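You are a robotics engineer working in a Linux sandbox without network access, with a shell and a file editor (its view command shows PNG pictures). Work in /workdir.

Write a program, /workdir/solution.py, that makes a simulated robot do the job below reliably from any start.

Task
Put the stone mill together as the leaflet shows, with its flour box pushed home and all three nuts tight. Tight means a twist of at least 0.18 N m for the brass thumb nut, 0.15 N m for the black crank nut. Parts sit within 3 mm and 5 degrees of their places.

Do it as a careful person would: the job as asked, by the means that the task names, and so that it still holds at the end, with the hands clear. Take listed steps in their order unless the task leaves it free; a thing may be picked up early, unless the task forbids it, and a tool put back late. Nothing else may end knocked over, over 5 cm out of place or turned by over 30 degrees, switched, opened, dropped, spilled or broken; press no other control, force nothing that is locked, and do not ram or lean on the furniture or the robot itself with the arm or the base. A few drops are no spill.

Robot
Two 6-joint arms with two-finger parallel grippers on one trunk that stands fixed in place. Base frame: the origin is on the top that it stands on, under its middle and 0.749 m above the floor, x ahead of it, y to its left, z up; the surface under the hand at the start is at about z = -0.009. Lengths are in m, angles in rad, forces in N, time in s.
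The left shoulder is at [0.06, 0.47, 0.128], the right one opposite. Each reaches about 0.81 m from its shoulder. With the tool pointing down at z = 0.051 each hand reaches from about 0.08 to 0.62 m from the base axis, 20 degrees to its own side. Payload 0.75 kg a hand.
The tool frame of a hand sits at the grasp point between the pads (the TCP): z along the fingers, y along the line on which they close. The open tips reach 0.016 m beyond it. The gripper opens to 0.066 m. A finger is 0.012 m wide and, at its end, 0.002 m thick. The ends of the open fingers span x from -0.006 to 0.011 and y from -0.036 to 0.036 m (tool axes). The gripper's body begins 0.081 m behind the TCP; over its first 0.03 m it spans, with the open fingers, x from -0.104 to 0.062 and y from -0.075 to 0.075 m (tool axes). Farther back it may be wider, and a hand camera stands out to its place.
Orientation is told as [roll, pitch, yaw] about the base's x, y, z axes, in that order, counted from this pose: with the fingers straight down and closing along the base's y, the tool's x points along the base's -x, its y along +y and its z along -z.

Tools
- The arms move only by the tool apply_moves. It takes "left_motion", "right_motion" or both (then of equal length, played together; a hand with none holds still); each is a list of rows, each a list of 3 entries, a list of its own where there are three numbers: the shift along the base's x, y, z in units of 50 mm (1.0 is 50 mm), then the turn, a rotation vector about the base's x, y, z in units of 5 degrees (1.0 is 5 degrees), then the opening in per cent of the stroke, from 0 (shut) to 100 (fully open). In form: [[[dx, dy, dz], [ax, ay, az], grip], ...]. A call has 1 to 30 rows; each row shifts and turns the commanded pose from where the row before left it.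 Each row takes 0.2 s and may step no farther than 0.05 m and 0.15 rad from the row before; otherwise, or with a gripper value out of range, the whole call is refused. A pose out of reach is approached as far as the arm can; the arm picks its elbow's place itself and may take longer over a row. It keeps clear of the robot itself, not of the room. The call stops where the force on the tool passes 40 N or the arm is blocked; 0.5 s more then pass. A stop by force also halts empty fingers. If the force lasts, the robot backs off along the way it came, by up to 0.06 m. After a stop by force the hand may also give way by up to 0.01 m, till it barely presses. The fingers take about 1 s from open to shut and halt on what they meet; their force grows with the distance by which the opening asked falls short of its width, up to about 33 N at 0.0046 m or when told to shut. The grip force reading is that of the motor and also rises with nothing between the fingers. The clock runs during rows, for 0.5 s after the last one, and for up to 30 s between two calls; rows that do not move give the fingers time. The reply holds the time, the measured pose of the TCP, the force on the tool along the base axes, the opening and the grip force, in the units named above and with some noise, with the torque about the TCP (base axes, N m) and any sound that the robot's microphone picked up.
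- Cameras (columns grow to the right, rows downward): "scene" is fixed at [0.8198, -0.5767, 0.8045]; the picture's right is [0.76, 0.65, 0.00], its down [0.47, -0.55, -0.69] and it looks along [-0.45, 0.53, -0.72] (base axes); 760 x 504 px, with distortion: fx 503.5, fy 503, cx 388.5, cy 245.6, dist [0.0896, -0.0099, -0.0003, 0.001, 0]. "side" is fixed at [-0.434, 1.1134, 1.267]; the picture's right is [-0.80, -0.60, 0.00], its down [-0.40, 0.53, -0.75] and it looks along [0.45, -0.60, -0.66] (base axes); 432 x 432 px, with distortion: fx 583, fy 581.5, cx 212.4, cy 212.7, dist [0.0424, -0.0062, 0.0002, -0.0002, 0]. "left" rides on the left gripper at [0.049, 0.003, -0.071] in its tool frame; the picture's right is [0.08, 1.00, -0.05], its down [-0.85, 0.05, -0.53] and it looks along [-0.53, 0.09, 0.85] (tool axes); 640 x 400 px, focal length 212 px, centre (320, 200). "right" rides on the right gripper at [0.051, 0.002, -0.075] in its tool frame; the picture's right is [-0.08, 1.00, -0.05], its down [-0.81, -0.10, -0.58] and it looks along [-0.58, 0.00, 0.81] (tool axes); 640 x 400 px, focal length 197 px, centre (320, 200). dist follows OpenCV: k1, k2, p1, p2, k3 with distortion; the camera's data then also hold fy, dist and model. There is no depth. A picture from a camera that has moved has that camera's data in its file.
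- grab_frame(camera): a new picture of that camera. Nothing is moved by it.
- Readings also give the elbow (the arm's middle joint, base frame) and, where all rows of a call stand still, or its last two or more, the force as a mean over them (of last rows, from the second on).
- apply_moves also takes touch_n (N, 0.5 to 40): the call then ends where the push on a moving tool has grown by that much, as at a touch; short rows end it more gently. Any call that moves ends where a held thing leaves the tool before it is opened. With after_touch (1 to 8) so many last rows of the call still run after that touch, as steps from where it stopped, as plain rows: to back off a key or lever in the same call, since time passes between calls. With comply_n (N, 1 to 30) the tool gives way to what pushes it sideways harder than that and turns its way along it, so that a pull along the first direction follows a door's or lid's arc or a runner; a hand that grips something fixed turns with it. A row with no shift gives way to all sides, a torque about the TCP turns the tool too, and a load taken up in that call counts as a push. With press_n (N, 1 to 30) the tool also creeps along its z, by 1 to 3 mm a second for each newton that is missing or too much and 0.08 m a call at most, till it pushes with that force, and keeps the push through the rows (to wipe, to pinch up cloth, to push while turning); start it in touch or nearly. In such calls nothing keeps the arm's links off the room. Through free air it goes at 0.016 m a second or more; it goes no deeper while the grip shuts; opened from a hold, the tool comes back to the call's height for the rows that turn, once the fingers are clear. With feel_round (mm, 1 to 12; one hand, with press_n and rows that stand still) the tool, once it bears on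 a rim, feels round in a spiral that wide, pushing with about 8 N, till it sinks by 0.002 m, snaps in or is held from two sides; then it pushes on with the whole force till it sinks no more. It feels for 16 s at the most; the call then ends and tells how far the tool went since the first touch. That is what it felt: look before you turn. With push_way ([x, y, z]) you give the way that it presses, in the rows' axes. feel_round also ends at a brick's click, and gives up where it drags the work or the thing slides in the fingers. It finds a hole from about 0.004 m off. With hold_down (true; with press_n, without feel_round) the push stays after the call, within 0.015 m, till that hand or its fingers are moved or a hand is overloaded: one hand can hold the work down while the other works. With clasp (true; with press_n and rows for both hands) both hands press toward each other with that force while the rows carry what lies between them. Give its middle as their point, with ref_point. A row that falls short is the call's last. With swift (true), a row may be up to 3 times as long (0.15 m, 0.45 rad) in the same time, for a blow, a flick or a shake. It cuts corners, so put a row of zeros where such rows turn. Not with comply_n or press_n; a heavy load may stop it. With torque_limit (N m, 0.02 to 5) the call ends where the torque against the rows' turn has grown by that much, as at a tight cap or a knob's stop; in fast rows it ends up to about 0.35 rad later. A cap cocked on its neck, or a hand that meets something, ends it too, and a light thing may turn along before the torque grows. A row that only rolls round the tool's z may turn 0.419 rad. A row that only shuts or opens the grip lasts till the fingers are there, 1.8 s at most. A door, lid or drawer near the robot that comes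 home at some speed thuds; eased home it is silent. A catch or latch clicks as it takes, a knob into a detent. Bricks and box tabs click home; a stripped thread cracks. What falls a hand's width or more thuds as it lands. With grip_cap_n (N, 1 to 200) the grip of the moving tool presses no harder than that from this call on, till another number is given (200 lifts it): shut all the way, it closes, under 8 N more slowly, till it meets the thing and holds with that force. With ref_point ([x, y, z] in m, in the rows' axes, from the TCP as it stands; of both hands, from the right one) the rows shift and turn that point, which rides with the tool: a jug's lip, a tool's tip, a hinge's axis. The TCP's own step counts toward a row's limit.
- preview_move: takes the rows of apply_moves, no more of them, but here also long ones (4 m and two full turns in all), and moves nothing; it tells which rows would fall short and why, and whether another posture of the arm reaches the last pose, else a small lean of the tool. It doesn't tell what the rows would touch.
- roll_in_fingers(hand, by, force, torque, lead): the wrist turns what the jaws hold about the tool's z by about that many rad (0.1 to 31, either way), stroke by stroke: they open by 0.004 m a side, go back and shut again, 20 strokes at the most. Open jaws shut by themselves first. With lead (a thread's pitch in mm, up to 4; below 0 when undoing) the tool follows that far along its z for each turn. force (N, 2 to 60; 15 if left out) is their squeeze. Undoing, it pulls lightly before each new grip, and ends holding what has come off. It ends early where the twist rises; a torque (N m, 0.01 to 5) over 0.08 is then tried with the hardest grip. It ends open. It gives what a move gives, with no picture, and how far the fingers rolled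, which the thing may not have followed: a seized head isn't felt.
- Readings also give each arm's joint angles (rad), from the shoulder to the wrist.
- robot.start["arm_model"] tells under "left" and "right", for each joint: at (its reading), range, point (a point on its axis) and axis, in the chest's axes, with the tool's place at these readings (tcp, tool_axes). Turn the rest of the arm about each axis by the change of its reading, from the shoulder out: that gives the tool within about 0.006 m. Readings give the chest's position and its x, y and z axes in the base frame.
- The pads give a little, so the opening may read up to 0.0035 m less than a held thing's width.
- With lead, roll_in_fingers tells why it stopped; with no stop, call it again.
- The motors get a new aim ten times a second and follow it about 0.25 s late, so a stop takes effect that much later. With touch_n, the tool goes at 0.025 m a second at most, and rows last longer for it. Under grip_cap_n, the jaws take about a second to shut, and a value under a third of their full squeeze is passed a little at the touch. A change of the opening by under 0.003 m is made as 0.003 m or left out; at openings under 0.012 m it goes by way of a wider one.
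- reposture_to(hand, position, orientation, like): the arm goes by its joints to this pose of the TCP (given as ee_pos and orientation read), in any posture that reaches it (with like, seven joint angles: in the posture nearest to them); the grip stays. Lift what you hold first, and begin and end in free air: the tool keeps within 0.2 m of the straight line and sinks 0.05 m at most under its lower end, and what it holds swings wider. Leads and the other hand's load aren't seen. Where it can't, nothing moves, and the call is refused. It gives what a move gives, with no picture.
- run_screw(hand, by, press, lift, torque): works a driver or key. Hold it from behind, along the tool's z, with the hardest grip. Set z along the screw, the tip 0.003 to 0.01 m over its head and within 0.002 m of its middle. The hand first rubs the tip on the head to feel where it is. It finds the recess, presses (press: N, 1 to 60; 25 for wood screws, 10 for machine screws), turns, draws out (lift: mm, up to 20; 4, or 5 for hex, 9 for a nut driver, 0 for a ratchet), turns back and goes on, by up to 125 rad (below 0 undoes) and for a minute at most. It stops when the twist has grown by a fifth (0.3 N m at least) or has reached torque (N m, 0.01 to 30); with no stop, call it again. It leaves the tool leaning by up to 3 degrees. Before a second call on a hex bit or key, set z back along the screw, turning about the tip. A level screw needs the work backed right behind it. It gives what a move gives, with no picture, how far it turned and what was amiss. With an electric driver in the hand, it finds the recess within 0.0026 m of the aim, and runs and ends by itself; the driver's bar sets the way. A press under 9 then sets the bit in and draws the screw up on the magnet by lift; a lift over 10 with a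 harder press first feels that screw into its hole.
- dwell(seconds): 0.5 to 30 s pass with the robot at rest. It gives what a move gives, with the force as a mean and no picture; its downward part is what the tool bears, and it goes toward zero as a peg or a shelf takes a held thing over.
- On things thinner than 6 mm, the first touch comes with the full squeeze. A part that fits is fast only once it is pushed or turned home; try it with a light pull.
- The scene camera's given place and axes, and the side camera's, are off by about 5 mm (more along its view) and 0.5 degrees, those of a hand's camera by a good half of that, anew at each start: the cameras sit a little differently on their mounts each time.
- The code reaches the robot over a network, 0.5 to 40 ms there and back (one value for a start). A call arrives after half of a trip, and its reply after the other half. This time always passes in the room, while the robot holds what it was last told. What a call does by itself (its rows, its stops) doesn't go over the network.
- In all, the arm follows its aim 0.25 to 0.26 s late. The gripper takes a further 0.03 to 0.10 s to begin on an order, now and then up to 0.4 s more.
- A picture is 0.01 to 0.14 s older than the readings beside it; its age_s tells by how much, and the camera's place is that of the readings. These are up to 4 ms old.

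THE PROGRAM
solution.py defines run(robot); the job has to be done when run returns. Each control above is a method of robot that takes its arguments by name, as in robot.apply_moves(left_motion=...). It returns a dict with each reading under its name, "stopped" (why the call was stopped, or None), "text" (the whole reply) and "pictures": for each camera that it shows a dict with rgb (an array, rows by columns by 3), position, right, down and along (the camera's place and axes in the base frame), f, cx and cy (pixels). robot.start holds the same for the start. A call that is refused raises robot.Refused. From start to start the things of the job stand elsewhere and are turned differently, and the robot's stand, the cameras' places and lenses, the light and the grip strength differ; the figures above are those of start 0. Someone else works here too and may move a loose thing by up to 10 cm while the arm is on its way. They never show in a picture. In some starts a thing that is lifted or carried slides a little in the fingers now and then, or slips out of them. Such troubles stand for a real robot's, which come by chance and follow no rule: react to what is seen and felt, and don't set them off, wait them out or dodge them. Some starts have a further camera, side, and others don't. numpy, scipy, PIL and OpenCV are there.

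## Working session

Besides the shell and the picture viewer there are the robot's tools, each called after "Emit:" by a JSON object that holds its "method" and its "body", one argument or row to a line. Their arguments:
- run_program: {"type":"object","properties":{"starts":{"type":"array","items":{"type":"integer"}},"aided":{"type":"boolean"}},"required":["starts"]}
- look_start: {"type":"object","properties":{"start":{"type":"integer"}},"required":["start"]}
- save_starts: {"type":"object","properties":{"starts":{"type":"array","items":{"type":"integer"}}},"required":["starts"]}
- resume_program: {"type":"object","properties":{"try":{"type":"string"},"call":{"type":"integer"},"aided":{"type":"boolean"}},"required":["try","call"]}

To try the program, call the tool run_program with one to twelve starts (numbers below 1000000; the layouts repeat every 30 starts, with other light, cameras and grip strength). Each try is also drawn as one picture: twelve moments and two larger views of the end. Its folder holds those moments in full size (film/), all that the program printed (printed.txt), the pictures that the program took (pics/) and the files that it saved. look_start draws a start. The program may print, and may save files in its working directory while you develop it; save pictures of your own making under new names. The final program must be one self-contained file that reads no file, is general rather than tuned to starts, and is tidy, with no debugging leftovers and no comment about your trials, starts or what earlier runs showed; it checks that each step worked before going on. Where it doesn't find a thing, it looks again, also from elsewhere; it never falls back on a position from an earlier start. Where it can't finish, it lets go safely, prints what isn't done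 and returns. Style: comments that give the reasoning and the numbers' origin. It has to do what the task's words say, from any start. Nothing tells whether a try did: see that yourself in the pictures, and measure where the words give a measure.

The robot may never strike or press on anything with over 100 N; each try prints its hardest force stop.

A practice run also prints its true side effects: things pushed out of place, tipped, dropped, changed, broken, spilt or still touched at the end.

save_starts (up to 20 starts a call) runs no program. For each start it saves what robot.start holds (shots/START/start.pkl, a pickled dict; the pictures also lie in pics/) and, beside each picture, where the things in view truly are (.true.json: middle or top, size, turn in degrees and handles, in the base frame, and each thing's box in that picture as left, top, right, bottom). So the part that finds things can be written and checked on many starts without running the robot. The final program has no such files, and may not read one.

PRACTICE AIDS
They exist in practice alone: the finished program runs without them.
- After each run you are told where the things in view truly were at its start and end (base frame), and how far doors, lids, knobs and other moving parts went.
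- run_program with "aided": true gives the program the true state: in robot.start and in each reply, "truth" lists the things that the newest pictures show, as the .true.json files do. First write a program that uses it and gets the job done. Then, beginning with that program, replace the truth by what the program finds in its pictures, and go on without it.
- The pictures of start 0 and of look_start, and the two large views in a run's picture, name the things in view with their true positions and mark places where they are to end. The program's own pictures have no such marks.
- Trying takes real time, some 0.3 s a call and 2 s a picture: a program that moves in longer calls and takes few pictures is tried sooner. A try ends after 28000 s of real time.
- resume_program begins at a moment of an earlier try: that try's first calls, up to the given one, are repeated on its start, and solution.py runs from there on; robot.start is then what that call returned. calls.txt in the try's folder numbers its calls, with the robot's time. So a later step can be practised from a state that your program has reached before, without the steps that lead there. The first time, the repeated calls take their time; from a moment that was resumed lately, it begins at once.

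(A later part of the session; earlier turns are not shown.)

```bash
cd /workdir && cat src/j_fit.py src/m_job.py
```

```text
# ======================================================================================
# Fitting the parts that are lowered into place
# ======================================================================================

SAG = 6 * DEG  # of the crank on the spindle's square, till its nut holds it


class Fitter(Hands):
    def top_gate(self, seat):
        """The height of the highest thing that the part has to get over."""
        threaded = any(body.name == "spindle" for body in self.mill) and not any(seat.place[:2])
        return SPINDLE_TIP if threaded else seat.gates[0]

    def over_seat(self, seat, goal, height):
        """The part's pose with its foot at a height (mm) in the mill. Till the bridge is on the
        studs, the spindle leans in its bush, and what goes over it has to follow."""
        pose = shift(z=(height - seat.place[2]) * self.scale * MM) @ goal
        if seat.gates[0] > STUD_TIP and (seat.name != "bridge" or height > STUD_TIP + 6):
            spindle = self.named("spindle")
            pose[:2, 3] = spindle.to_world([0, 0, min(height, SPINDLE_TIP) - FOOT])[:2]
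            if seat.name in ("runner", "crank"):
                pose = pose @ turn(2, wrap(heading(spindle.pose) - heading(pose), np.pi / 2))
        return pose

    def height(self, arm):
        """Of the held part's foot, in the mill's mm."""
        return self.mill[0].to_shape((arm.pose @ arm.held.pose)[:3, 3])[2]

    def ease_down(self, arm, seat, goal):
        """Lower the held part to its rest; False if it sticks for good. The fits have about
        0.5 mm of play, the arm errs by as much and the hold gives way at about 8 N. So the part
        goes down wriggling, in steps that press with 5 N at most where it catches on a gate;
        there it is lifted clear and comes down a little aside. A nut feels round twice as wide,
        since it sinks by only 1.5 mm where it finds the thread and falls off where it doesn't."""
        def tool(height):
            return shift(*aside) @ self.over_seat(seat, goal, height) @ inverse(arm.held.pose)

        aside, catches, end, wide = np.zeros(2), 0, seat.rest - 2 * seat.screwed, 1 + seat.screwed
        twist = {"bed": 1, "runner": 2, "crank": 2, "casing": 0.4, "bridge": 0.4}.get(seat.name, 0)
        while catches < 10:
            before = self.height(arm)
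            ahead = [before - gate - 3 for gate in [*seat.gates, end] if gate < before + 4]
            free = min(ahead, default=0) > 5
            step = min(*ahead, 12) if free else 4 + 0.3 * catches
            arm.wriggle(tool(max(before - step, end - 3 / wide)), arm.held.pose[:3, 3],
                        0.0006 if free else 0.001 * wide, twist * (1 + catches / 3) * DEG,
                        6 if free else 12 * wide)
            caught = before - self.height(arm) < 1
            if self.height(arm) < (seat.rest + 2.5 if caught else end + 0.5):
                self.sight(arm)
                if self.height(arm) < seat.rest + (0.6 * catches - 0.3 if seat.screwed else 3):
                    return True
            if caught:
                if catches and self.height(arm) < min(seat.gates[-1] - 3, end + 10):
                    return True  # past the last gate, only the hand keeps it from sliding home
                catches += 1
                aside = 0.0004 * wide * catches ** 0.5 * turn(2, 2.4 * catches)[:2, 0]  # a spiral
                arm.move(tool(self.height(arm) + 4), 0.02, touching=True)
                self.sight(arm)
            elif free:
                aside = np.zeros(2)
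        return False

    def inspect(self, point, arm=None):
        """Close pictures of a point on the mill, by the hand that is there unless one is named."""
        arm = arm or min(self.arms, key=lambda arm: norm(arm.pose[:3, 3] - point))
        views = self.look_at(arm, point)
        for view in views:
            self.anchor(view)
        return views

    def measure_spindle(self, views):
        spindle = self.named("spindle")
        others = self.others(spindle)
        fits = [fit_pose(views, [spindle.at(spindle.pose @ turn(2, yaw * DEG))],
                         [0.0002, 0.0002, 0.001, 0.03, 0.03, 0.1], others, (6, 4, 2.5, 1.5, 0.8))
                for yaw in (0, -15, 15, -30, 30, 45)]
        best = max(fits, key=lambda fit: fit.support + 0.02 * (fit is fits[0]))
        spindle.pose = best.pose
        return fits

    def put_on(self, arm, seat, goal):
        """Lower the held part from over its seat."""
        def tool(height):
            return self.over_seat(seat, goal, height) @ inverse(arm.held.pose)

        arm.move(tool(seat.gates[0] + 12), 0.05)
        self.sight(arm)
        arm.settle(tool(seat.gates[0] + 4), 0.001 if seat.screwed else 0.004, 0.03)
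        if not self.ease_down(arm, seat, goal) and self.height(arm) > seat.gates[0] - 6:
            self.shunned.append((arm, arm.joints))
            arm.move(tool(self.top_gate(seat) + 20), 0.04)
            raise Trouble(f"the {seat.name} doesn't go on")

    def measure_among(self, part, poses, views):
        """Fit a part that lies near one of the poses, most likely the first; give the support."""
        fits = [fit_pose(views, [part.at(pose)], [0.001, 0.001, 0.003, 0.05, 0.05, 0.05],
                         self.others(part), (4, 2.5, 1.5, 0.8)) for pose in poses]
        fit = max(fits, key=lambda fit: fit.support * fit.count / (fit.count + 10) + 0.05 * (fit is fits[0]))
        part.pose = fit.pose
        return fit.support * (fit.count > 30)

    def rests(self, part, seat):
        """Within the task's 3 mm and 5 degrees; a nut comes straight only as it is turned."""
        x, y, z = self.mill[0].to_shape(part.pose[:3, 3]) - [*seat.place[:2], seat.rest]
        return (np.hypot(x, y) < 3.5 and abs(z) < 2.5 + seat.screwed
                and lean(part.pose) < (10 if seat.name == "crank" or seat.screwed else 4) * DEG)

    def nearest_goal(self, part, seat):
        return most_like(part.pose, alike(seat.name, self.in_mill(seat.place, seat.yaw)))

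    def by_seat(self, part, seat):
        """Whether a part of the seat's kind is in it or over it."""
        x, y, z = self.mill[0].to_shape(part.pose[:3, 3]) - seat.place
        return part.name == seat.name and np.hypot(x, y) < 25 and z > -10

    def seen_by_seat(self, part, seat):
        """Look closely for a part in its seat or caught above it, and measure it."""
        goal = self.nearest_goal(part, seat)
        home = self.over_seat(seat, goal, seat.rest)
        poses = [home @ turn(1, SAG * (seat.name == "crank")), part.pose]
        poses += [self.over_seat(seat, goal, z) for z in np.arange(seat.rest, seat.gates[0] + 3, 5)]
        poses += [shift(z=0.006) @ home @ turn(0, tilt * DEG) for tilt in (-7, 7)]
        views = self.inspect(self.mill[0].to_world([*seat.place[:2], seat.rest + 20]))
        return self.measure_among(part, poses, views) > 0.33

    def check_seat(self, arm, part, seat):
        """Measure a part that has just been let go: at a glance, else from close by."""
        home = self.over_seat(seat, self.nearest_goal(part, seat), seat.rest)
        poses = [home @ turn(1, SAG * (seat.name == "crank")), part.pose]
        if not (self.rests(part, seat) and self.measure_among(part, poses, [self.sight(arm)]) > 0.5
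                and self.rests(part, seat)):
            part.pose = poses[1]
            if not self.seen_by_seat(part, seat):
                raise Moved(part)

    def see_home(self, part, seat):
        """Take hold again of a part that has stayed up, till it lies in its seat."""
        for _ in range(4):
            goal = self.nearest_goal(part, seat)
            if self.rests(part, seat):
                self.loose.remove(part)
                free = seat.name in ("hopper", *TURNING) or seat.screwed
                self.mill.append(part if free else part.at(goal))
                return
            plan = self.plan(part, goal[None], 0.01 * UP)
            if plan.arm is None:  # too cocked to be taken along its axis; the pads will right it
                part.pose = shift(*part.middle - part.at(goal).middle) @ goal
                plan = self.plan(part, goal[None], 0.01 * UP)
            if plan.arm is None:
                raise Moved(part, "is stuck above its seat")
            arm = plan.arm
            self.grip(part, plan, measured=True)
            self.shunned.append((arm, arm.joints))
            self.sight(arm)
            lifted = self.over_seat(seat, goal, self.height(arm) + 4) @ inverse(arm.held.pose)
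            arm.move(lifted, 0.02, touching=True)
            self.sight(arm)
            self.ease_down(arm, seat, goal)
            part = self.let_go(arm)
            self.check_seat(arm, part, seat)
        raise Trouble(f"the {seat.name} is stuck above its seat")


# ======================================================================================
# The job
# ======================================================================================

class Job(Screwer):
    def __init__(self, robot):
        super().__init__(robot)
        self.todo = list(SEATS)
        self.lost = None     # after the first look round: the parts that have to be looked for
        self.carried = None  # the plan for the part that is on the way to its seat

    def get_bearings(self):
        """Find the leaflet's stand and the base, calibrate, then find the loose parts."""
        views, self.unseen = [], TALLEST
        for arm in self.arms:
            for swing in (1.0, 1.8, 0.2):  # folded up like this, the arms pass over everything
                self.travel(arm, PARKED + np.eye(6)[0] * swing * arm.mirror)
                views.append(self.look(arm))
            self.park(arm)
        fixed = self.fixed_views()
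        self.loose = self.fit_leaflet(views + fixed, self.leaflet_places(views + fixed), (12, 8, 6))
        for base in self.find_base(fixed)[:2] or self.find_base(views)[:2]:
            if views := self.calibrate(base):
                break
        else:
            raise Stuck("the mill's base is nowhere to be seen")
        rough = [leaflet.pose for leaflet in self.loose] or self.leaflet_places(views)
        self.loose = self.fit_leaflet(views, rough, (10, 6, 4, 2)) or self.loose
        names = ["block"] + [seat.name for seat in SEATS if seat.name != "spindle"]
        missing = self.take_stock(names, views)
        if "block" in missing:
            missing.append("spindle")
        else:
            self.loose.append(self.spindle_in_block())
        self.lost = [laid_down(name, self.scale) for name in missing]

    def spindle_in_block(self):
        pose = self.named("block").pose @ shift(z=4 * self.scale * MM)
        return Body("spindle", SHAPES["spindle"], pose, self.scale)

    def goals(self, name):
        """The poses to which the next part of that name is carried, and the way it comes by."""
        seat = next(seat for seat in self.todo if seat.name == name)
        if name == "box":
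            return self.box_pose(BOX_OUT)[None], -0.075 * self.mill[0].pose[:3, 0]
        rise = (self.top_gate(seat) - seat.place[2]) * self.scale * MM + HOVER
        return alike(name, self.in_mill(seat.place, seat.yaw)), rise * UP

    def movable(self):
        """The loose parts that can be set down elsewhere; the spindle doesn't stand by itself."""
        return [part for part in self.loose
                if part.name in HOLDS and (part.name != "spindle" or toppled(part))]

    def shift_aside(self, part, dearest=np.inf, shy_of=()):
        """Move a part to a free and handy place, if there is a plan that costs less than that."""
        plan = self.plan_by_table(part, *self.goals(part.name), shy_of)
        if plan.cost < dearest:
            self.take(part, plan)
            self.set_down(plan.arm, plan.goal)
        return plan.cost < dearest

    def make_room(self, part):
        """No hand gets at the part: shift a close neighbour, or else drag the part itself."""
        for other in sorted(self.movable(), key=lambda other: gap_to([other], part)):
            if (other is not part and gap_to([other], part) < 0.07
                    and self.shift_aside(other, shy_of=[part])):
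                return
        plan = self.plan_drag(part)
        if plan.arm is None:
            raise Stuck(f"no hand can get at the {part.name}")
        self.drag(part, plan)

    def in_the_way(self, part):
        """Whether a part lies in the box's lane, or where the growing mill would shut it in."""
        if gap_to([self.lane()], part) < 0 or gap_to(self.mill, part) > 0.08:
            return gap_to([self.lane()], part) < 0
        earlier = itertools.takewhile(lambda seat: seat.name != part.name, SEATS)
        built = [Body(seat.name, SHAPES[seat.name], self.in_mill(seat.place, seat.yaw), self.scale)
                 for seat in earlier]
        holds, widths, extra = grasps(part)
        now, later = (min(np.min(extra + self.effort(arm, part.pose @ holds, widths + TAKE_SPARE,
                                                     self.lift_way(part), [part], others))
                          for arm in self.arms) for others in ([], built))
        return later > now + 2

    def fetch(self, name):
        """Take up a part in a hold that suits its seat, by way of the table if need be."""
        self.carried = None
        for _ in range(6):
            plan, part = min(((self.plan(part, *self.goals(name)), part) for part in self.loose
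                              if part.name == name), key=lambda found: found[0].cost)
            if plan.cost > 5 and part in self.movable() and self.shift_aside(part, plan.cost - 0.5):
                continue
            if plan.arm is None:
                self.make_room(part)
                continue
            if name in ("runner", "bridge", "crank"):
                self.measure_spindle(self.inspect(self.named("spindle").to_world([0, 0, 110]), plan.arm))
            self.carried = plan
            return self.take(part, plan)
        raise Stuck(f"no hand can bring the {name} to its seat")

    def put_box_in(self):
        if not self.entered(self.named("box")):
            for part in self.movable():
                if part.name != "box" and self.in_the_way(part):
                    self.shift_aside(part)
            self.fetch("box")
            self.slide_in(self.carried.arm)
        self.push_home(self.named("box"))

    def bring_over(self, seat):
        """Carry the held part over its seat. If it has turned in the fingers, the arm needs
        another way to hold it there."""
        def turned():
            return norm(step_between(inverse(plan.grasp), arm.held.pose)[3:]) > 8 * DEG

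        plan, arm = self.carried, self.carried.arm
        goals, way = self.goals(seat.name)
        for _ in range(3):
            if turned():
                plan.grasp = inverse(arm.held.pose)
                costs = self.effort(arm, goals @ plan.grasp, plan.width + DROP_SPARE, way, [])
                plan.goal = goals[costs.argmin()]
                if not np.isfinite(costs.min()):
                    self.carried = None
                    raise Trouble(f"the {seat.name} has turned too far in the fingers")
            above = shift(z=HOVER) @ self.over_seat(seat, plan.goal, self.top_gate(seat))
            self.travel(arm, arm.solve(above @ inverse(arm.held.pose)))
            self.sight(arm)
            if not turned():
                break

    def put_in(self, seat):
        part = next((part for part in self.loose if self.by_seat(part, seat)), None)
        if part is None:
            if not any(arm.held for arm in self.arms):
                self.fetch(seat.name)
            self.bring_over(seat)
            arm = self.carried.arm
            self.put_on(arm, seat, self.carried.goal)
            part = self.let_go(arm)
            self.check_seat(arm, part, seat)
        self.see_home(part, seat)

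    def look_for(self, part, seat):
        """Find a lost part: by its seat if it was over that, the spindle in its block, else
        on the table."""
        last = part.middle * [1, 1, 0]
        if (self.entered(part) and self.seen_in_base(part) if part.name == "box"
                else self.by_seat(part, seat) and self.seen_by_seat(part, seat)):
            return self.loose.append(part)
        if part.name == "spindle":
            part, arm = self.spindle_in_block(), self.nearest(self.named("block").middle)
            self.loose.append(part)  # for the arm to keep clear of
            try:
                views = self.look_at(arm, part.middle, 1)
            finally:
                self.loose.remove(part)
            if self.spot(part, views, 0.015):
                return self.loose.append(part)
        self.track_down(part.name, last)

    def miss(self, part):
        """Note that a part isn't where it was; the spindle may have gone with its block."""
        for body in [self.named("block")] * (part.name == "spindle" and part in self.loose) + [part]:
            self.lost.append(body)
            if body in self.loose:
                self.loose.remove(body)
                self.mirages.append(body.middle)

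    def recover(self, seat):
        """Get back to knowing where everything is, and to empty hands but for the spindle."""
        for arm in self.arms:
            if arm.held and not (arm.held.name == "spindle" and self.carried):
                self.put_away(arm)
        while self.lost:
            self.unseen = TALLEST if self.lost[0].name == "block" else 0.03
            self.look_for(self.lost[0], seat)
            self.lost.pop(0)
        self.unseen = 0.0

    def put_away(self, arm):
        """Set a held part down at the handiest free place, the spindle in its block. If the hold
        doesn't allow that, it is lowered to the table as it hangs."""
        part = arm.held.at(arm.pose @ arm.held.pose)
        hanging = laid_down(part.name, part.scale, make_pose(part.pose[:3, :3], np.zeros(3)))
        choices = [self.free_places(part, model) for model in ways_to_set_down(part) + [hanging]]
        for places in [[self.spindle_in_block().pose]] * (part.name == "spindle") + choices:
            places = np.reshape([alike(part.name, place) for place in places], (-1, 4, 4))
            tools = places @ inverse(arm.held.pose)
            costs = self.strain(arm, tools, 0.05 * UP) + 5 * norm(tools[:, :3, 3] - arm.pose[:3, 3])
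            few = np.argsort(costs)[:300]
            costs = self.effort(arm, tools[few], arm.opening + DROP_SPARE, 0.05 * UP, [])
            if np.isfinite(costs).any():
                return self.set_down(arm, places[few[costs.argmin()]])
        raise Stuck(f"there is no place for the {part.name}")

    def do_step(self, seat):
        self.shunned = []
        for _ in range(12):
            try:
                if self.lost is None:
                    self.get_bearings()
                self.recover(seat)
                if seat.name == "box":
                    return self.put_box_in()
                if len(self.mill) + len(self.todo) == len(SEATS) + 1:
                    self.put_in(seat)
                return self.tighten_in_turn(seat) if seat.screwed else None
            except Trouble as trouble:
                print(f"At the {seat.name}: {trouble}.")
                if isinstance(trouble, Moved):
                    self.miss(trouble.part)
        raise Stuck(f"the {seat.name} has failed twelve times")

    def withdraw(self):
        for arm in sorted(self.arms, key=lambda arm: -arm.pose[2, 3]):
            with contextlib.suppress(Trouble, Stuck):
                if arm.held:
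                    self.put_away(arm)
                self.park(arm)

    def work(self):
        try:
            while self.todo:
                self.do_step(self.todo[0])
                self.todo.pop(0)
            print("The mill is put together.")
        except (Stuck, Trouble, self.robot.Refused) as reason:
            print(f"Stopped, since {reason}. Not done: {', '.join(seat.name for seat in self.todo)}.")
        self.withdraw()


def run(robot):
    Job(robot).work()
```

```bash
cd /workdir && cat src/k_box.py src/l_nuts.py
```

```text
# ======================================================================================
# The flour box
# ======================================================================================

BOX_OUT = 38     # mm; this far out, the finger behind its front is still clear of the base
BOX_FORCE = 30   # N; a drawer is said to take up to 25


class Drawer(Fitter):
    def box_pose(self, out, lift=0.0, aside=0.0):
        return self.in_mill((FRONT - out, aside, SEATS[0].rest + lift))

    def box_out(self, pose):
        return FRONT - self.mill[0].to_shape(apply(pose, 0.02 * UP))[0]

    def entered(self, box):
        """Whether the box's far end is in the base's opening."""
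        x, y, z = self.mill[0].to_shape(box.to_world([BOX_LENGTH, 0, 0]))
        return FRONT - 2 < x < FRONT + BOX_LENGTH + 9 and abs(y) < 9 and z < 20

    def slide(self, arm, end, most, aside=0.0):
        """Push the held box in till it stands out by so much; False if it won't go. The force
        grows till the box gives, and is taken off again: the arm would spring 2 mm a newton."""
        def tool(out):
            return self.box_pose(out, 0.8, aside) @ inverse(arm.held.pose)

        out, force, gone = self.box_out(arm.pose @ arm.held.pose), 0.0, 0.0
        while out > end and force <= most:
            arm.push(tool(max(out - 3 - np.clip(gone, 0, 7), end - 2)),
                     arm.held.to_world([BOX_LENGTH, 0, 19]), force * self.mill[0].pose[:3, 0])
            gone = out - (out := self.box_out(arm.pose @ arm.held.pose))
            if gone > 2 and out < 4:  # as good as home; a last firm push will do
                most = min(most, force + 6)
            force = max(force + (3 if gone < 1.5 else -2 if gone > 9 else 0), 0)
        arm.move(tool(out), touching=True)
        return out <= end

    def slide_in(self, arm):
        """Bring the held box to the opening and slide it in as far as this hold allows. Where it
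        catches on the opening's edge, it backs off and comes again a little aside."""
        def tool(out, lift, aside=0.0):
            return self.box_pose(BOX_LENGTH + out, lift, aside) @ inverse(arm.held.pose)

        self.travel(arm, arm.solve(tool(18, 30)))
        self.sight(arm)
        arm.move(tool(14, 6), 0.04)
        for count, aside in enumerate((0, 1.2, -1.2, 0, 2.4, -2.4, 0)):
            self.sight(arm)
            arm.settle(tool(5, 1.5, aside), 0.001, 0.02)
            if self.slide(arm, BOX_LENGTH - 5, min(6 + 6 * count, BOX_FORCE), aside):
                self.slide(arm, BOX_OUT + 8, BOX_FORCE, aside / 2)
                return self.let_go(arm)
            arm.move(tool(8, 1.5), 0.02, touching=True)
        arm.move(tool(18, 6), 0.02, touching=True)
        raise Trouble("the box doesn't go in")

    def seen_in_base(self, box):
        """Look closely for the box anywhere along its way, and measure it. Far out, its front
        sinks to the table."""
        outs = np.arange(0, BOX_LENGTH + 6, 3)
        sunk = np.clip((outs - 30) / 4, 0, SEATS[0].rest)
        poses = [self.box_pose(out, -low) @ turn(1, -low / max(out, 1))
                 for out, low in zip(outs, sunk) if abs(out - self.box_out(box.pose)) < 20]
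        return self.measure_among(box, poses, self.inspect(box.to_world([-10, 0, 25]))) > 0.3

    def push_home(self, box):
        """Push it in by its knob till it is seen to be home. The pictures err by up to 2.5 mm,
        so what is left after a second firm push from another side is taken for that."""
        for allowed in (1.8, 3, 3, 3.5, 3.5):
            plan = self.plan(box, self.box_pose(0)[None], 0.02 * UP, holds=BY_KNOB)
            if plan.arm is None:
                break
            arm = plan.arm
            self.grip(box, plan)
            self.sight(arm)
            self.slide(arm, -15, BOX_FORCE)  # wrist and pads give by up to 10 mm unnoticed
            self.shunned.append((arm, arm.joints))
            box = self.let_go(arm, 0.04 * UP - 0.02 * self.mill[0].pose[:3, 0])
            box.pose = self.box_pose(max(self.box_out(box.pose), 0))
            if not self.seen_in_base(box):
                raise Moved(box)
            if self.box_out(box.pose) < allowed:
                self.loose.remove(box)
                self.mill.append(box)
                return
        raise Stuck("the box doesn't go home")


# ======================================================================================
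# Running the nuts down and tightening them
# ======================================================================================

NUT_TURNS = 6.0    # from a thread's tip to the seat: 7.5 mm of M8, or 5 mm of M5
LIGHT_GRIP = 12    # N; the pads then slip on a seated nut at about 0.2 N m
TIGHT = 0.3        # N m; the task's 0.18 and 0.15, and room for the reading's error
ENOUGH = 0.22      # N m; will do where the pads keep slipping even in the hardest grip
NUT_SPARE = 0.012  # the opening beyond a nut's width, on the way back
CAGE_SPARE = 0.005  # the same for the fingers round the crank's handle
CAGE_PLAY = 1.5 * DEG  # what that leaves the crank to either side
CAGE_GIVE = 5 * DEG    # of the arm that holds the crank, under the last pull on the nut


class Screwer(Drawer):
    def arc(self, arm, nut, hold, opening, other):
        """The cost and the tool poses of the best stroke that turns a nut clockwise."""
        tools = nut.pose @ turn(2, np.arange(0, -720, -7.5) * DEG) @ hold
        under = self.named("bridge")
        costs = self.effort(arm, shift(z=-0.007) @ tools, opening + 0.008, 0.01 * UP, [nut, under], other)
        jerks = np.abs(np.diff(arm.solve(tools), axis=0)).max(1) > 0.4
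        best = np.inf, tools[:0]
        for first, count in itertools.product(range(48), range(6, 42)):
            run = slice(first, first + count)
            cost = costs[run].max() + 40 / count
            if cost < best[0] and not jerks[run][:-1].any():
                best = cost, tools[run]
        return best

    def best_stroke(self, nut, arms, other=()):
        hold, = HOLDS[nut.name]
        poses = (shift(*np.multiply(hold.point, self.scale * MM))
                 @ turn(1, np.pi + np.radians(range(-60, 61, 10))) @ shift(*-PAD))
        opening = hold.width * self.scale * MM + NUT_SPARE
        return min(((*self.arc(arm, nut, pose, opening, other), arm) for arm in arms for pose in poses),
                   key=lambda stroke: stroke[0])

    def plan_cage(self, nut):
        """A hold round the crank's handle for one hand, and a stroke for the other one."""
        crank, level = self.named("crank"), self.in_mill(SEATS[-2].place, SEATS[-2].yaw)
        holds, (width, *_), _ = grasps(crank, BY_HANDLE)
        tools, options = shift(z=-0.003) @ level @ holds, []
        for helper in self.arms:
            costs = self.effort(helper, tools, width + TAKE_SPARE, 0.03 * UP, [crank])
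            outward = np.round(np.degrees(np.arcsin(-holds[:, 0, 2])), -1)
            for tilt, flip in itertools.product(range(30, 71, 10), (-1, 1)):
                k = np.argmin(np.where((outward == tilt) & (flip * holds[:, 2, 0] > 0), costs, np.inf))
                if np.isfinite(costs[k]):
                    # The helper counts as 12 mm nearer: the robot keeps its two hands apart.
                    near = helper.bodies(shift(*-0.012 * level[:3, 0]) @ tools[k], width + CAGE_SPARE)
                    cost, *stroke = self.best_stroke(nut, [self.other(helper)], near)
                    options.append((cost + costs[k] / 3, Plan(0, helper, holds[k], width, level), stroke))
        return min(options, key=lambda option: option[0], default=(np.inf, None, (None, None)))

    def crank_error(self, plan):
        """Bring the open fingers up to the handle; give how far the crank is turned from where
        the leaflet shows it."""
        arm, crank = plan.arm, self.named("crank")
        self.park(self.other(arm))
        self.travel(arm, arm.solve(crank.pose @ plan.grasp @ shift(z=-0.035)), plan.width + 0.03)
        self.spot(crank, [self.sight(arm)], 0.01)
        return heading(inverse(plan.goal) @ crank.pose)

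    def cage(self, plan, start, end):
        """Put the fingers loosely round the handle: it can't go round, but it can come level.
        Then lead it from the one error to the other."""
        arm = plan.arm
        tools = (shift(z=-0.003) @ plan.goal @ turn(2, np.linspace(start, end, 6)) @ plan.grasp
                 @ shift(z=0.003))
        arm.settle(tools[0], 0.0015, 0.03)
        arm.set_opening(plan.width + CAGE_SPARE)
        arm.trace(tools, touching=True)
        self.named("crank").pose = plan.goal

    def open_cage(self, plan):
        plan.arm.set_opening(plan.width + 0.03)
        plan.arm.move(plan.arm.pose @ shift(z=-0.035), 0.04)

    def point_crank(self, plan):
        for _ in range(4):
            error = self.crank_error(plan)
            if abs(error) < 2 * DEG:
                return
            self.cage(plan, error, -np.sign(error) * CAGE_PLAY)
            self.open_cage(plan)

    def twist(self, arm):
        """The torque on a nut. Of all joints the wrist's roll has the least friction (0.04 N m),
        and it feels the share that lies along the tool."""
        along = arm.told_pose[:3, 2]
        return np.dot(arm.reply[arm.side + "_ft_torque"], along) / along[2] - 0.04

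    def pull_tight(self, arm, tools):
        """Turn on in steps of 4 degrees till the twist is TIGHT; give the highest one felt.
        A leaning tool reads it less steadily, so there two readings in a row have to agree."""
        tools = [tool for a, b in zip(tools[:12], tools[1:])
                 for tool in (nudged(a, step_between(a, b) / 2), b)]
        twists, peak, span = [0.0], 0.0, 1 + (lean(tools[0]) < 155 * DEG)
        for tool in tools:
            arm.trace([tool], touching=True)
            twists.append(self.twist(arm))
            peak = max(peak, np.mean(twists[-span:]))
            if peak > TIGHT or len(twists) > 7 and peak < 0.1:
                break
        return peak

    def screw(self, arm, tools, nut, seat):
        """Run a nut down with a light grip, stroke by stroke, and pull it tight with a hard one.
        Gives the turns that it took; None if it didn't come tight."""
        opening = HOLDS[nut.name][0].width * self.scale * MM + NUT_SPARE
        way = max((nut.pose - self.in_mill(seat.place))[2, 3], 0)
        needed, next_try = (NUT_TURNS, NUT_TURNS + 0.2) if way > 0.0035 else (2.0, 0.0)
        self.travel(arm, arm.solve(shift(z=0.025) @ tools[0]), opening)
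        self.sight(arm)
        turns, peaks, tight = 0.0, [], False
        while not tight and turns < needed + 4 and np.sum(np.greater(peaks, 0.1)) < 5:
            stroke = shift(z=-way * min(turns / needed, 1)) @ tools
            arm.settle(stroke[0], 0.0012)
            if turns < next_try:
                arm.set_opening(0, grip_cap_n=LIGHT_GRIP)
                limit = 0.1 if turns > needed - 2 else 0.5
                if not arm.trace(stroke[1:], touching=True, torque_limit=limit):
                    next_try = turns
            else:
                arm.set_opening(0, grip_cap_n=200)
                peaks.append(self.pull_tight(arm, stroke))
                tight = peaks[-1] > TIGHT or len(peaks) > 1 and min(peaks[-2:]) > ENOUGH
                next_try = turns + 0.5 * (peaks[-1] < 0.1)
            arm.set_opening(opening, grip_cap_n=200)
            reached = np.argmin(norm(arm.solve(stroke) - arm.joints))
            turns += max(reached, 1) / 48
            if not tight:
                arm.trace(stroke[reached::-1])
                arm.restate_aim()
        arm.move(shift(z=0.03) @ arm.pose, 0.05)
        nut.pose = shift(z=-way) @ nut.pose
        return turns if tight else None

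    def tighten(self, seat):
        """Make a nut tight and see that it is down; give the turns that it took."""
        nut = self.mill[SEATS.index(seat) + 1]
        nut.pose = self.over_seat(seat, self.in_mill(seat.place), self.mill[0].to_shape(nut.pose[:3, 3])[2])
        if seat.name == "crank nut":  # the spindle turns freely, so the crank has to be held
            cost, cage, (tools, arm) = self.plan_cage(nut)
        else:
            (cost, tools, arm), cage = self.best_stroke(nut, self.arms), None
        if not np.isfinite(cost):
            raise Stuck(f"the {seat.name} can't be reached for turning")
        if cage:
            self.cage(cage, self.crank_error(cage), CAGE_PLAY + CAGE_GIVE)
        else:
            self.park(self.other(arm))
        try:
            turns = self.screw(arm, tools, nut, seat)
        finally:
            if cage:
                self.open_cage(cage)
        views = self.inspect(nut.middle, arm)
        support = self.measure_among(nut, shift(z=np.array([0, 0.003, 0.006])) @ nut.pose, views)
        if support < 0.3 and not turns and nut is self.mill[-1]:
            raise Moved(self.mill.pop(), "has come off")
        if not turns or self.mill[0].to_shape(nut.pose[:3, 3])[2] > seat.place[2] + 2.5:
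            raise Trouble(f"the {seat.name} isn't tight")
        if cage:
            self.point_crank(cage)
        return turns

    def tighten_in_turn(self, seat):
        """Either thumb nut may press the bridge down and so loosen the other one. They are
        tightened in turn till one is found to be tight still."""
        self.tighten(seat)
        before = SEATS[SEATS.index(seat) - 1]
        for other in (before, seat, before) * (before.name == seat.name):
            if self.tighten(other) < 0.6:
                return
```

```bash
cd /workdir && cat src/b_parts.py src/c_vision.py
```

```text
# ======================================================================================
# The mill's parts and the leaflet's order
# ======================================================================================
# Sizes are in mm, measured by fitting these solids to close pictures. A mill is some percent
# larger or smaller as a whole; that scale is measured on its base.

# The room that the robot keeps free round its mast, which leans back, and round an arm's foot.
MAST = Shape([rod(52, -10, 45), rod(52, 45, 90, top=35), Prism(oblong(-190, -50, -90, 90), 550, 760),
              rod(35, 0, 530, frame=shift(z=60) @ turn(1, -19 * DEG))], spacing=100)
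ARM_FOOT = Shape([Prism(oblong(-180, 100, -100, 100), -10, 12), rod(110, 12, 80),
                  rod(110, 80, 130, top=60), rod(60, 130, 165)], spacing=100)
LEAFLET = Shape([Prism(oblong(-210, 210, -96, 96), 0, 265, top=oblong(-210, 210, 48, 96))],
                spacing=20)  # with its stand
SHEET_FRAME = shift(0, -95, 1.4) @ turn(0, 61.1 * DEG)
SHEET = Shape([Prism(oblong(-210, 210, 0, 300), -2, 0, frame=SHEET_FRAME)], spacing=4)


def bore(radius, z0, z1, x=0.0, y=0.0, top=None):
    return rod(radius, z0 - 0.01, z1 + 0.01, x, y, top)


def pair(make, radius, z0, z1, y):
    return [make(radius, z0, z1, 0, -y), make(radius, z0, z1, 0, y)]


# The mill's frame: under the middle of the base, the studs along y, the box's opening at -x.
FRONT, DECK, STUD, STUD_TIP = -49.5, 65.5, 56.0, 171.5
BASE = Shape([Prism(oblong(-52.2, 57.1, -76.1, 76.1, 4.5), 49.7, DECK, sides=12),
              Prism(oblong(-55.2, 59.9, -100, 100, 8.3), 0, 7.5, sides=16),
              Prism(oblong(FRONT, 54.8, -73.9, 73.9), 7.5, 49.7),
              *pair(rod, 3.95, DECK, 169.5, STUD), *pair(rod, 3.1, 169.5, STUD_TIP, STUD),
              *pair(rod, 2.65, DECK, DECK + 7, 20.1)],
             [bore(10.3, DECK - 12, DECK), Prism(oblong(FRONT - 0.01, 46, -41.5, 41.5), 7.5, 49.7)],
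             spacing=1.5)
BOX_LENGTH = 92  # behind its front; the box has about 2 mm of play sideways and in height
KNOB = shift(z=22) @ turn(1, -np.pi / 2)
SHAPES = {
    "box": Shape([Prism(oblong(0, BOX_LENGTH, -40, 40), 0, 38.5), Prism(oblong(-8, 0, -47, 47), 0, 40),
                  rod(3, 8, 20, frame=KNOB), rod(8.7, 20, 30.3, frame=KNOB)],
                 [Prism(oblong(4.2, 87.8, -35.8, 35.8), 4.8, 38.51)], spacing=1.5),
    "bush": Shape([rod(9.65, 0, 21.4), rod(9.65, 21.4, 24, top=9.15)],
                  [bore(5.3, 3, 22.4), bore(5.3, 22.4, 24, top=6.75)]),
    "bed": Shape([rod(29, 0, 16)], [bore(10.55, 0, 16), *pair(bore, 3.25, 0, 16, 20)]),
    "spindle": Shape([rod(4.9, 0, 22), Prism(square(5.2), 22, 43), rod(4.9, 43, 129),
                      Prism(square(3.35), 129, 141), rod(2.8, 141, 148.4)], spacing=0.7),
    "runner": Shape([rod(29, 0, 19)],
                    [Prism(square(5.6), -0.01, 19.01), *pair(bore, 3.65, 0, 19, 13.5)]),
    "casing": Shape([rod(39.8, 0, 44), Prism([(0, -STUD, 12), (0, STUD, 12)], 0, 44)],
                    [bore(33.1, 0, 44), *pair(bore, 4.65, 0, 44, STUD)]),
    "hopper": Shape([rod(37.2, 7.5, 43, top=42), rod(30.1, 0, 7.5)],
                    [bore(35.2, 21.3, 43, top=36.8), rod(16.9, 2.5, 21.3, top=35.2, sides=40),
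                     rod(16.9, -0.01, 2.51, sides=40)]),
    "pillar": Shape([rod(9.7, 0, 44)], [bore(5.2, 0, 44)]),
    "bridge": Shape([Prism([(0, -STUD, 11.5), (0, 0, 13.6), (0, STUD, 11.5), (0, 0, 13.6)], 0, 10)],
                    [bore(5.8, 0, 10), *pair(bore, 4.9, 0, 10, STUD)]),
    "thumb nut": Shape([rod(13, 3.5, 15.1, top=12.8), rod(8.7, 0, 3.5)], [bore(4.15, 0, 15.1)]),
    "crank": Shape([Prism([(0, 0, 12), (78, 0, 9)], 0, 12), rod(5.85, 12, 31, 78, top=11.4, sides=24),
                    rod(11.4, 31, 46, 78, top=12), rod(12, 46, 52, 78, top=8)],
                   [Prism(square(3.7), -0.01, 12.01)]),
    "crank nut": Shape([rod(12.45, 3.5, 15.3), rod(12.45, 15.3, 18.5, top=10.9), rod(7.6, 0, 3.5)],
                       [bore(3.2, 0, 12)]),
    "block": Shape([Prism(square(30, 4), 0, 26, sides=12)], [bore(5.6, 4, 26)], spacing=1.5),
}
# How many equal looks a part has in a full turn; 24 stands for round.
LOOKS = {"box": 1, "crank": 1, "bed": 2, "casing": 2, "bridge": 2, "runner": 2, "spindle": 4,
         "block": 4, "bush": 24, "hopper": 24, "pillar": 24, "thumb nut": 24, "crank nut": 24}
MATERIALS = {"pillar": 1, "crank nut": 1, "bridge": 2, "bed": 3, "runner": 3, "spindle": 3}
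STONES = ("bed", "runner")
TURNING = ("spindle", "runner", "crank", "crank nut")
# How else than upright a part can come to lie after a fall, where that makes a difference.
SIDE, HEAD = turn(1, 90 * DEG), turn(1, 180 * DEG)
TOPPLED = {"bush": [SIDE, HEAD], "thumb nut": [SIDE, HEAD], "crank nut": [SIDE, HEAD],
           "pillar": [SIDE], "spindle": [SIDE, turn(1, 78 * DEG), turn(1, 102 * DEG)],
           "hopper": [turn(1, 82 * DEG), HEAD],
           "crank": [turn(0, 88 * DEG), turn(0, -88 * DEG)]}


def laid_down(name, scale, axes=np.eye(4)):
    """A part that is turned like axes and lies on z = 0 with its middle over the origin."""
    part = Body(name, SHAPES[name], axes, scale)
    lowest = part.to_world(part.shape.corners)[:, 2].min()
    return part.at(shift(*-part.middle[:2], -lowest) @ axes)


def ways_to_lie(name, scale):
    upright = [] if name == "spindle" else [np.eye(4)]  # it stands only in its block
    return [laid_down(name, scale, axes) for axes in upright + TOPPLED.get(name, [])]


class Hold:
    """A way to hold a part: the pads' middle, the width between them, the turns of all that
    about an upright axis (at 0 the fingers close along the part's y), the leans of the wall
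    held, and what it costs where the part hangs less steadily from it."""

    def __init__(self, point, width, turns=range(0, 180, 15), slants=(0,), cost=0.0, axis=0.0):
        self.point, self.width, self.turns, self.slants = point, width, turns, slants
        self.cost, self.axis = cost, axis


RELAY_ONLY = 6  # the cost of a hold that is good enough only for shifting a part on the table
BY_KNOB = [Hold((-25, 0, 22), 17.4, [0], range(-45, 46, 15))]
BY_HANDLE = [Hold((0, 0, 39), 23.5, [-15, 0, 15], axis=78)]
HOLDS = {
    "box": [Hold((0, 1.9, 33), 12.2, [90]), Hold((0, -89.9, 32), 4.2, [90], cost=2),
            *(Hold((x, y, 32), 4.2, [0], cost=1) for x in (30, 50) for y in (-37.9, 37.9))],
    "bush": [Hold((0, 0, 19), 20), Hold((0, 0, 10), 20, cost=RELAY_ONLY)],
    "bed": [Hold((0, 0, 9), 58)],
    "spindle": [Hold((0, 0, 115), 9.8), *(Hold((0, 0, z), 9.8, cost=RELAY_ONLY) for z in (55, 85))],
    "runner": [Hold((0, 0, 11), 58)],
    "casing": [Hold((0, 36.45, 39), 6.7, [90, 270]), Hold((51, 0, 30), 24, [90, 270], cost=1),
               Hold((0, 36.45, 39), 6.7, [65, 115, 245, 295], cost=0.3)],
    "hopper": [Hold((0, 38.4, 33), 4.6, range(0, 360, 15), [-6]),
               Hold((0, 38.9, 39), 5, range(0, 360, 15), [-6], cost=0.5),
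               Hold((0, 23.5, 1), 13.2, range(0, 360, 30), cost=RELAY_ONLY)],
    "pillar": [Hold((0, 0, 35), 20)],
    "bridge": [Hold((0, 0, 7), 28, [90]), Hold((28, 0, 7), 25.8, [90, 270], cost=3)],
    "thumb nut": [Hold((0, 0, 10), 26)],
    "crank": [Hold((28, 0, 7.5), 22, [0]), Hold((0, 0, 39), 23.5, cost=RELAY_ONLY, axis=78)],
    "crank nut": [Hold((0, 0, 11), 25)],
}


class Seat:
    """A part's place in the mill's frame. Its gates are the heights at which its foot meets
    something that it has to slide over or into; those above the studs are on the spindle."""

    def __init__(self, name, place, gates, yaw=0.0):
        self.name, self.place, self.gates, self.yaw = name, place, gates, yaw
        self.screwed = name.endswith("nut")
        self.rest = gates[0] if self.screwed else place[2]  # where it comes to lie by itself


FOOT = 56.5  # of the spindle
SPINDLE_TIP = FOOT + 148.4
SEATS = [Seat("box", (FRONT, 0, 7.5), []), Seat("bush", (0, 0, DECK - 12), [DECK]),
         Seat("bed", (0, 0, DECK), [DECK + 12, DECK + 8]), Seat("spindle", (0, 0, FOOT), [DECK + 12]),
         Seat("runner", (0, 0, DECK + 16), [SPINDLE_TIP, FOOT + 141, FOOT + 129, FOOT + 43]),
         Seat("casing", (0, 0, DECK), [STUD_TIP, 158, DECK + 35]),
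         Seat("hopper", (0, 0, DECK + 36.5), [DECK + 44]),
         *(Seat("pillar", (0, y, DECK + 44), [STUD_TIP]) for y in (-STUD, STUD)),
         Seat("bridge", (0, 0, DECK + 88), [SPINDLE_TIP, FOOT + 141, FOOT + 129, STUD_TIP]),
         *(Seat("thumb nut", (0, y, DECK + 98), [STUD_TIP]) for y in (-STUD, STUD)),
         Seat("crank", (0, 0, FOOT + 129), [SPINDLE_TIP, FOOT + 141], -np.pi / 2),
         Seat("crank nut", (0, 0, FOOT + 141), [SPINDLE_TIP])]
LANE = Shape([Prism(oblong(FRONT - 150, FRONT, -58, 58), 0, 60)], spacing=100)


# ======================================================================================
# Pictures, and fitting a solid's edges to them
# ======================================================================================

def ramp(values, low, high):
    return np.clip((values - low) / (high - low), 0, 1)


def blur(image, spread):
    return cv2.GaussianBlur(np.float32(image), (0, 0), spread)


class View:
    """A picture with its camera; blockers are solids known to stand in the way."""

    def __init__(self, picture, pose=None, blockers=()):
        self.picture = picture
        axes = np.c_[picture["right"], picture["down"], picture["along"]]
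        told = make_pose(Rotation.from_matrix(axes).as_matrix(), picture["position"])
        self.pose = told if pose is None else pose
        self.focal = np.array([picture["f"], picture.get("fy", picture["f"])])
        self.centre = np.array([picture["cx"], picture["cy"]]) - 0.5  # to array indices
        self.lens = picture.get("dist", (0, 0))[:2]
        self.size = np.array(picture["rgb"].shape[1::-1])
        self.blockers = list(blockers)

    @property
    def eye(self):
        return self.pose[:3, 3]

    @property
    @functools.lru_cache(6)  # a few at a time: they are large
    def smooth(self):
        return blur(self.picture["rgb"], 0.6)

    def project(self, points):
        local = (points - self.eye) @ self.pose[:3, :3]
        flat = local[..., :2] / np.maximum(local[..., 2:], 1e-4)
        r2 = np.sum(flat ** 2, -1, keepdims=True).clip(0, 2)
        return flat * (1 + self.lens[0] * r2 + self.lens[1] * r2 ** 2) * self.focal + self.centre

    def rays(self, pixels):
        flat = bent = (pixels - self.centre) / self.focal
        for _ in range(4):
            r2 = np.sum(flat ** 2, -1, keepdims=True)
            flat = bent / (1 + self.lens[0] * r2 + self.lens[1] * r2 ** 2)
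        return unit(np.concatenate([flat, np.ones_like(flat[..., :1])], -1)) @ self.pose[:3, :3].T

    def sample(self, pixels, image=None):
        pixels = np.asarray(pixels, np.float32)
        image = self.smooth if image is None else image
        grid = pixels.reshape(len(pixels), -1, 2)
        values = cv2.remap(image, grid, None, cv2.INTER_LINEAR, borderMode=cv2.BORDER_REPLICATE)
        return values.reshape(pixels.shape[:-1] + image.shape[2:])

    def shows(self, points, others=()):
        pixels = self.project(points)
        shown = np.all((pixels > 3) & (pixels < self.size - 4), 1)
        for body in self.blockers + list(others):
            aside = norm(np.cross(unit(points - self.eye), body.middle - self.eye))
            near = shown & (aside < body.radius)
            if near.any():
                shown[near] = ~body.hides(self.eye, points[near])
        return shown

    def edges(self, body, others=(), gap=2.0):
        """Points and directions (base frame) of the body's visible edges, some pixels apart."""
        shape = body.shape
        sight = body.to_shape(self.eye) - shape.points
        rim = np.sum(shape.face_a * sight, 1) * np.sum(shape.face_b * sight, 1) < 0
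        points = body.to_world(shape.points[shape.crease | rim])
        along = shape.tangents[shape.crease | rim] @ body.pose[:3, :3].T * body.scale * MM
        length = norm(self.project(points + along) - self.project(points)).clip(0, gap)
        keep = np.diff(np.floor(np.cumsum(length) / gap), prepend=0) > 0
        keep[keep] = self.shows(points[keep], [body, *others])
        return points[keep], unit(along[keep])

    def gradients(self):
        """The strength and the direction of the edge at each pixel, both from 0 to 255."""
        gx, gy = (cv2.Sobel(self.smooth, cv2.CV_32F, i, 1 - i, scale=1 / 8) for i in (1, 0))
        xx, xy, yy, light = (cv2.transform(colours, np.ones((1, 3)))
                             for colours in (gx * gx, gx * gy, gy * gy, self.smooth))
        return (np.uint8(255 * edge_strength(np.sqrt(xx + yy), light / 3)),
                np.uint8(cv2.phase(xx - yy, 2 * xy) * 255 / (2 * np.pi)))

    @property
    @functools.lru_cache(8)
    def edge_maps(self):
        """How clear an edge of each of 12 directions lies within 2 px of each pixel."""
        strength, direction = self.gradients
        shares = np.cos(2 * np.pi * (np.arange(0.5, 256) / 255 - np.arange(12)[:, None] / 12))
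        maps = (cv2.multiply(strength, cv2.LUT(direction, share), scale=1 / 255)
                for share in np.uint8(255 * shares.clip(0) ** 4))
        return np.array([cv2.blur(cv2.dilate(edges, None), (3, 3)) for edges in maps])

    def edge_cells(self, points, along):
        """The nearest pixel and the direction's number for points on edges."""
        pixels = self.project(points)
        du, dv = np.moveaxis(self.project(points + 1e-4 * along) - pixels, -1, 0)
        return np.round(pixels).astype(int), np.round(np.arctan2(du, -dv) * 12 / np.pi).astype(int) % 12

    def move_scores(self, points, along, moves):
        """The mean edge map under the points, for each of many small moves of them."""
        pixels, bins = self.edge_cells(apply(moves, points), along @ inverse(moves)[:, :3, :3])
        u, v = np.moveaxis(pixels.clip(0, self.size - 1), -1, 0)
        return self.edge_maps[bins, v, u].sum(-1) / (255 * max(len(points), 1))

    def shift_scores(self, points, along, reach):
        """The mean edge map under the points, for every shift of the picture up to reach."""
        pixels, bins = self.edge_cells(points, along)
        scores = np.zeros((2 * reach + 1,) * 2, np.float32)
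        for (u, v), k in zip(pixels - reach, bins):
            patch = self.edge_maps[k][max(v, 0):v + 2 * reach + 1, max(u, 0):u + 2 * reach + 1]
            scores[max(-v, 0):, max(-u, 0):][:patch.shape[0], :patch.shape[1]] += patch
        return scores / (255 * max(len(points), 1))

    def contrast(self, points, along, reach):
        """The change of colour across edges, every half pixel out to reach on both sides."""
        pixels = self.project(points)
        lengthwise = unit(self.project(points + 1e-4 * along) - pixels)
        across = lengthwise[:, ::-1] * [1, -1]
        offsets = np.arange(-2 * reach - 2, 2 * reach + 3) / 2
        line = pixels[:, None] + offsets[:, None] * across[:, None]
        colour = sum(self.sample(line + k * lengthwise[:, None]) for k in (-1, 0, 1)) / 3
        change = norm(colour[:, 2:] - colour[:, :-2])
        return offsets[1:-1], across, change, colour[:, 1:-1].mean(2)


def edge_strength(change, brightness):
    """0 to 1; a step of about 5 % of the local brightness a pixel counts half."""
    return change ** 2 / (change ** 2 + (3 + 0.06 * brightness) ** 2)


def match_edges(view, points, along, spread):
    """For each edge point: pixels to the likeliest edge in the picture, its weight, and how
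    that distance changes as the point moves."""
    offsets, across, change, brightness = view.contrast(points, along, int(2.5 * spread) + 4)
    before, here, after = change[:, 6:-8], change[:, 7:-7], change[:, 8:-6]
    # Sharpened pictures ring beside a strong edge; such side peaks aren't edges.
    strongest = ndimage.maximum_filter1d(change, 9, axis=1)[:, 7:-7]
    peak = (here >= before) & (here > after) & (here > 0.45 * strongest)
    place = offsets[7:-7] + 0.25 * (before - after) / np.minimum(before + after - 2 * here, -1e-6)
    # A true edge has a calm side; a stone's speckles have none.
    unrest = ndimage.uniform_filter1d(change, 7, axis=1)
    clear = (here - 1.2 * np.minimum(unrest[:, :-14], unrest[:, 14:])).clip(0)
    weight = peak * edge_strength(clear, brightness[:, 7:-7]) * np.exp(-0.5 * (place / spread) ** 2)
    best = np.arange(len(points)), weight.argmax(1)
    pixels = view.project(points)
    slope = np.stack([np.sum((view.project(points + 1e-5 * axis) - pixels) * across, 1) / 1e-5
                      for axis in np.eye(3)], 1)
    return np.where(weight[best] > 0, place[best], 0), weight[best], slope


class Fit:
    """A fitted pose, the share of the edges that the pictures bear out, and the pictures'
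    information (inverse covariance) on a step of that pose."""

    def __init__(self, pose, support=0.0, count=0, information=np.zeros((6, 6))):
        self.pose, self.support, self.count, self.information = pose, support, count, information


def fit_pose(views, bodies, leeway, others=(), spreads=(3, 2, 1.3, 0.8), prior=None, pivot=None):
    """Move bodies (as one) till their edges lie on the pictures'. leeway is the standard
    deviation of three shifts, and of three turns about the pivot, from the first one's prior."""
    start = pose = bodies[0].pose
    prior = start if prior is None else prior
    freedoms = np.eye(6)
    if pivot is not None:
        freedoms[:3, 3:] = np.cross(prior[:3, 3] - pivot, np.eye(3)).T
    stiffness = freedoms.T @ np.diag(1 / np.maximum(leeway, 1e-6) ** 2) @ freedoms
    for k, spread in enumerate(spreads):
        if k in (0, len(spreads) - 2):  # what is visible changes little on the way
            moved = [body.at(pose @ inverse(start) @ body.pose) for body in bodies]
            seen = []
            for view in views:
                found = [view.edges(body, [*others, *(b for b in moved if b is not body)])
                         for body in moved]
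                points, along = (np.vstack(part) for part in zip(*found))
                if len(points):
                    seen.append((view, apply(inverse(pose), points), along @ pose[:3, :3]))
            if sum(len(points) for _, points, _ in seen) < 6:
                return Fit(start)
        for _ in range(3):
            rows = []
            for view, points, along in seen:
                arm = points @ pose[:3, :3].T
                miss, weight, slope = match_edges(view, arm + pose[:3, 3],
                                                  along @ pose[:3, :3].T, spread)
                rows.append(np.c_[miss, weight, slope, np.cross(arm, slope)])
            rows = np.vstack(rows)
            # Neighbouring points err together, so each counts as being good to 1.5 px only.
            weighted = rows[:, 2:] * rows[:, 1:2] / max(spread, 1.5) ** 2
            information = weighted.T @ rows[:, 2:]
            pull = weighted.T @ rows[:, 0] + stiffness @ step_between(pose, prior)
            pose = nudged(pose, np.linalg.solve(information + stiffness, pull))
    return Fit(pose, rows[:, 1].mean(), len(rows), information)


def search(views, body, poses, reach, slop=0.0, others=()):
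    """Slide the body from each pose over the table by up to reach. Gives (score, pose) for the
    best place of each, best first. Each picture may be off by slop, in m at the body."""
    steps = np.linspace(-reach, reach, 2 * int(reach / 0.001) + 1)
    moves = np.transpose(combinations(steps, steps, [0]))
    results = []
    for pose in poses:
        total, weights = np.zeros(len(moves)), 2.0  # a few points alone must not win
        for view in views:
            points, along = view.edges(body.at(pose), others, gap=3.5)
            if len(points) > 5:
                middle = points.mean(0)
                pixels = np.round(view.project(middle + moves) - view.project(middle)).astype(int)
                play = int(slop * view.focal[0] / norm(middle - view.eye))
                span = min(np.abs(pixels).max() + play, 90)
                scores = ndimage.maximum_filter(view.shift_scores(points, along, span), 2 * play + 1)
                column, row = (pixels + span).clip(0, 2 * span).T
                total += np.sqrt(len(points)) * scores[row, column]
                weights += np.sqrt(len(points))
        results.append((total.max() / weights, shift(*moves[total.argmax()]) @ pose))
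    return sorted(results, key=lambda result: -result[0])


def sight_search(view, body, reach):
    """The body's pose that suits a picture whose camera may be turned by some degrees."""
    def swung(pose, step):
        return nudged(shift(*view.eye), step) @ shift(*-view.eye) @ pose

    best, sight = (0.0, body.pose), body.middle - view.eye
    for roll, zoom in itertools.product(np.arange(-6, 7, 2) * DEG, (-0.06, -0.02, 0.02, 0.06)):
        pose = swung(body.pose, np.r_[zoom * sight, roll * unit(sight)])
        for span in (reach, 8):
            points, along = view.edges(body.at(pose), gap=5)
            if len(points) < 20:
                break
            _, score, _, peak = cv2.minMaxLoc(view.shift_scores(points, along, span))
            seen = view.rays(view.project(points.mean(0)) + peak - span)
            pose = swung(pose, np.r_[0, 0, 0, np.cross(unit(points.mean(0) - view.eye), seen)])
        else:
            best = max(best, (score, pose), key=lambda result: result[0])
    return best[1]
```

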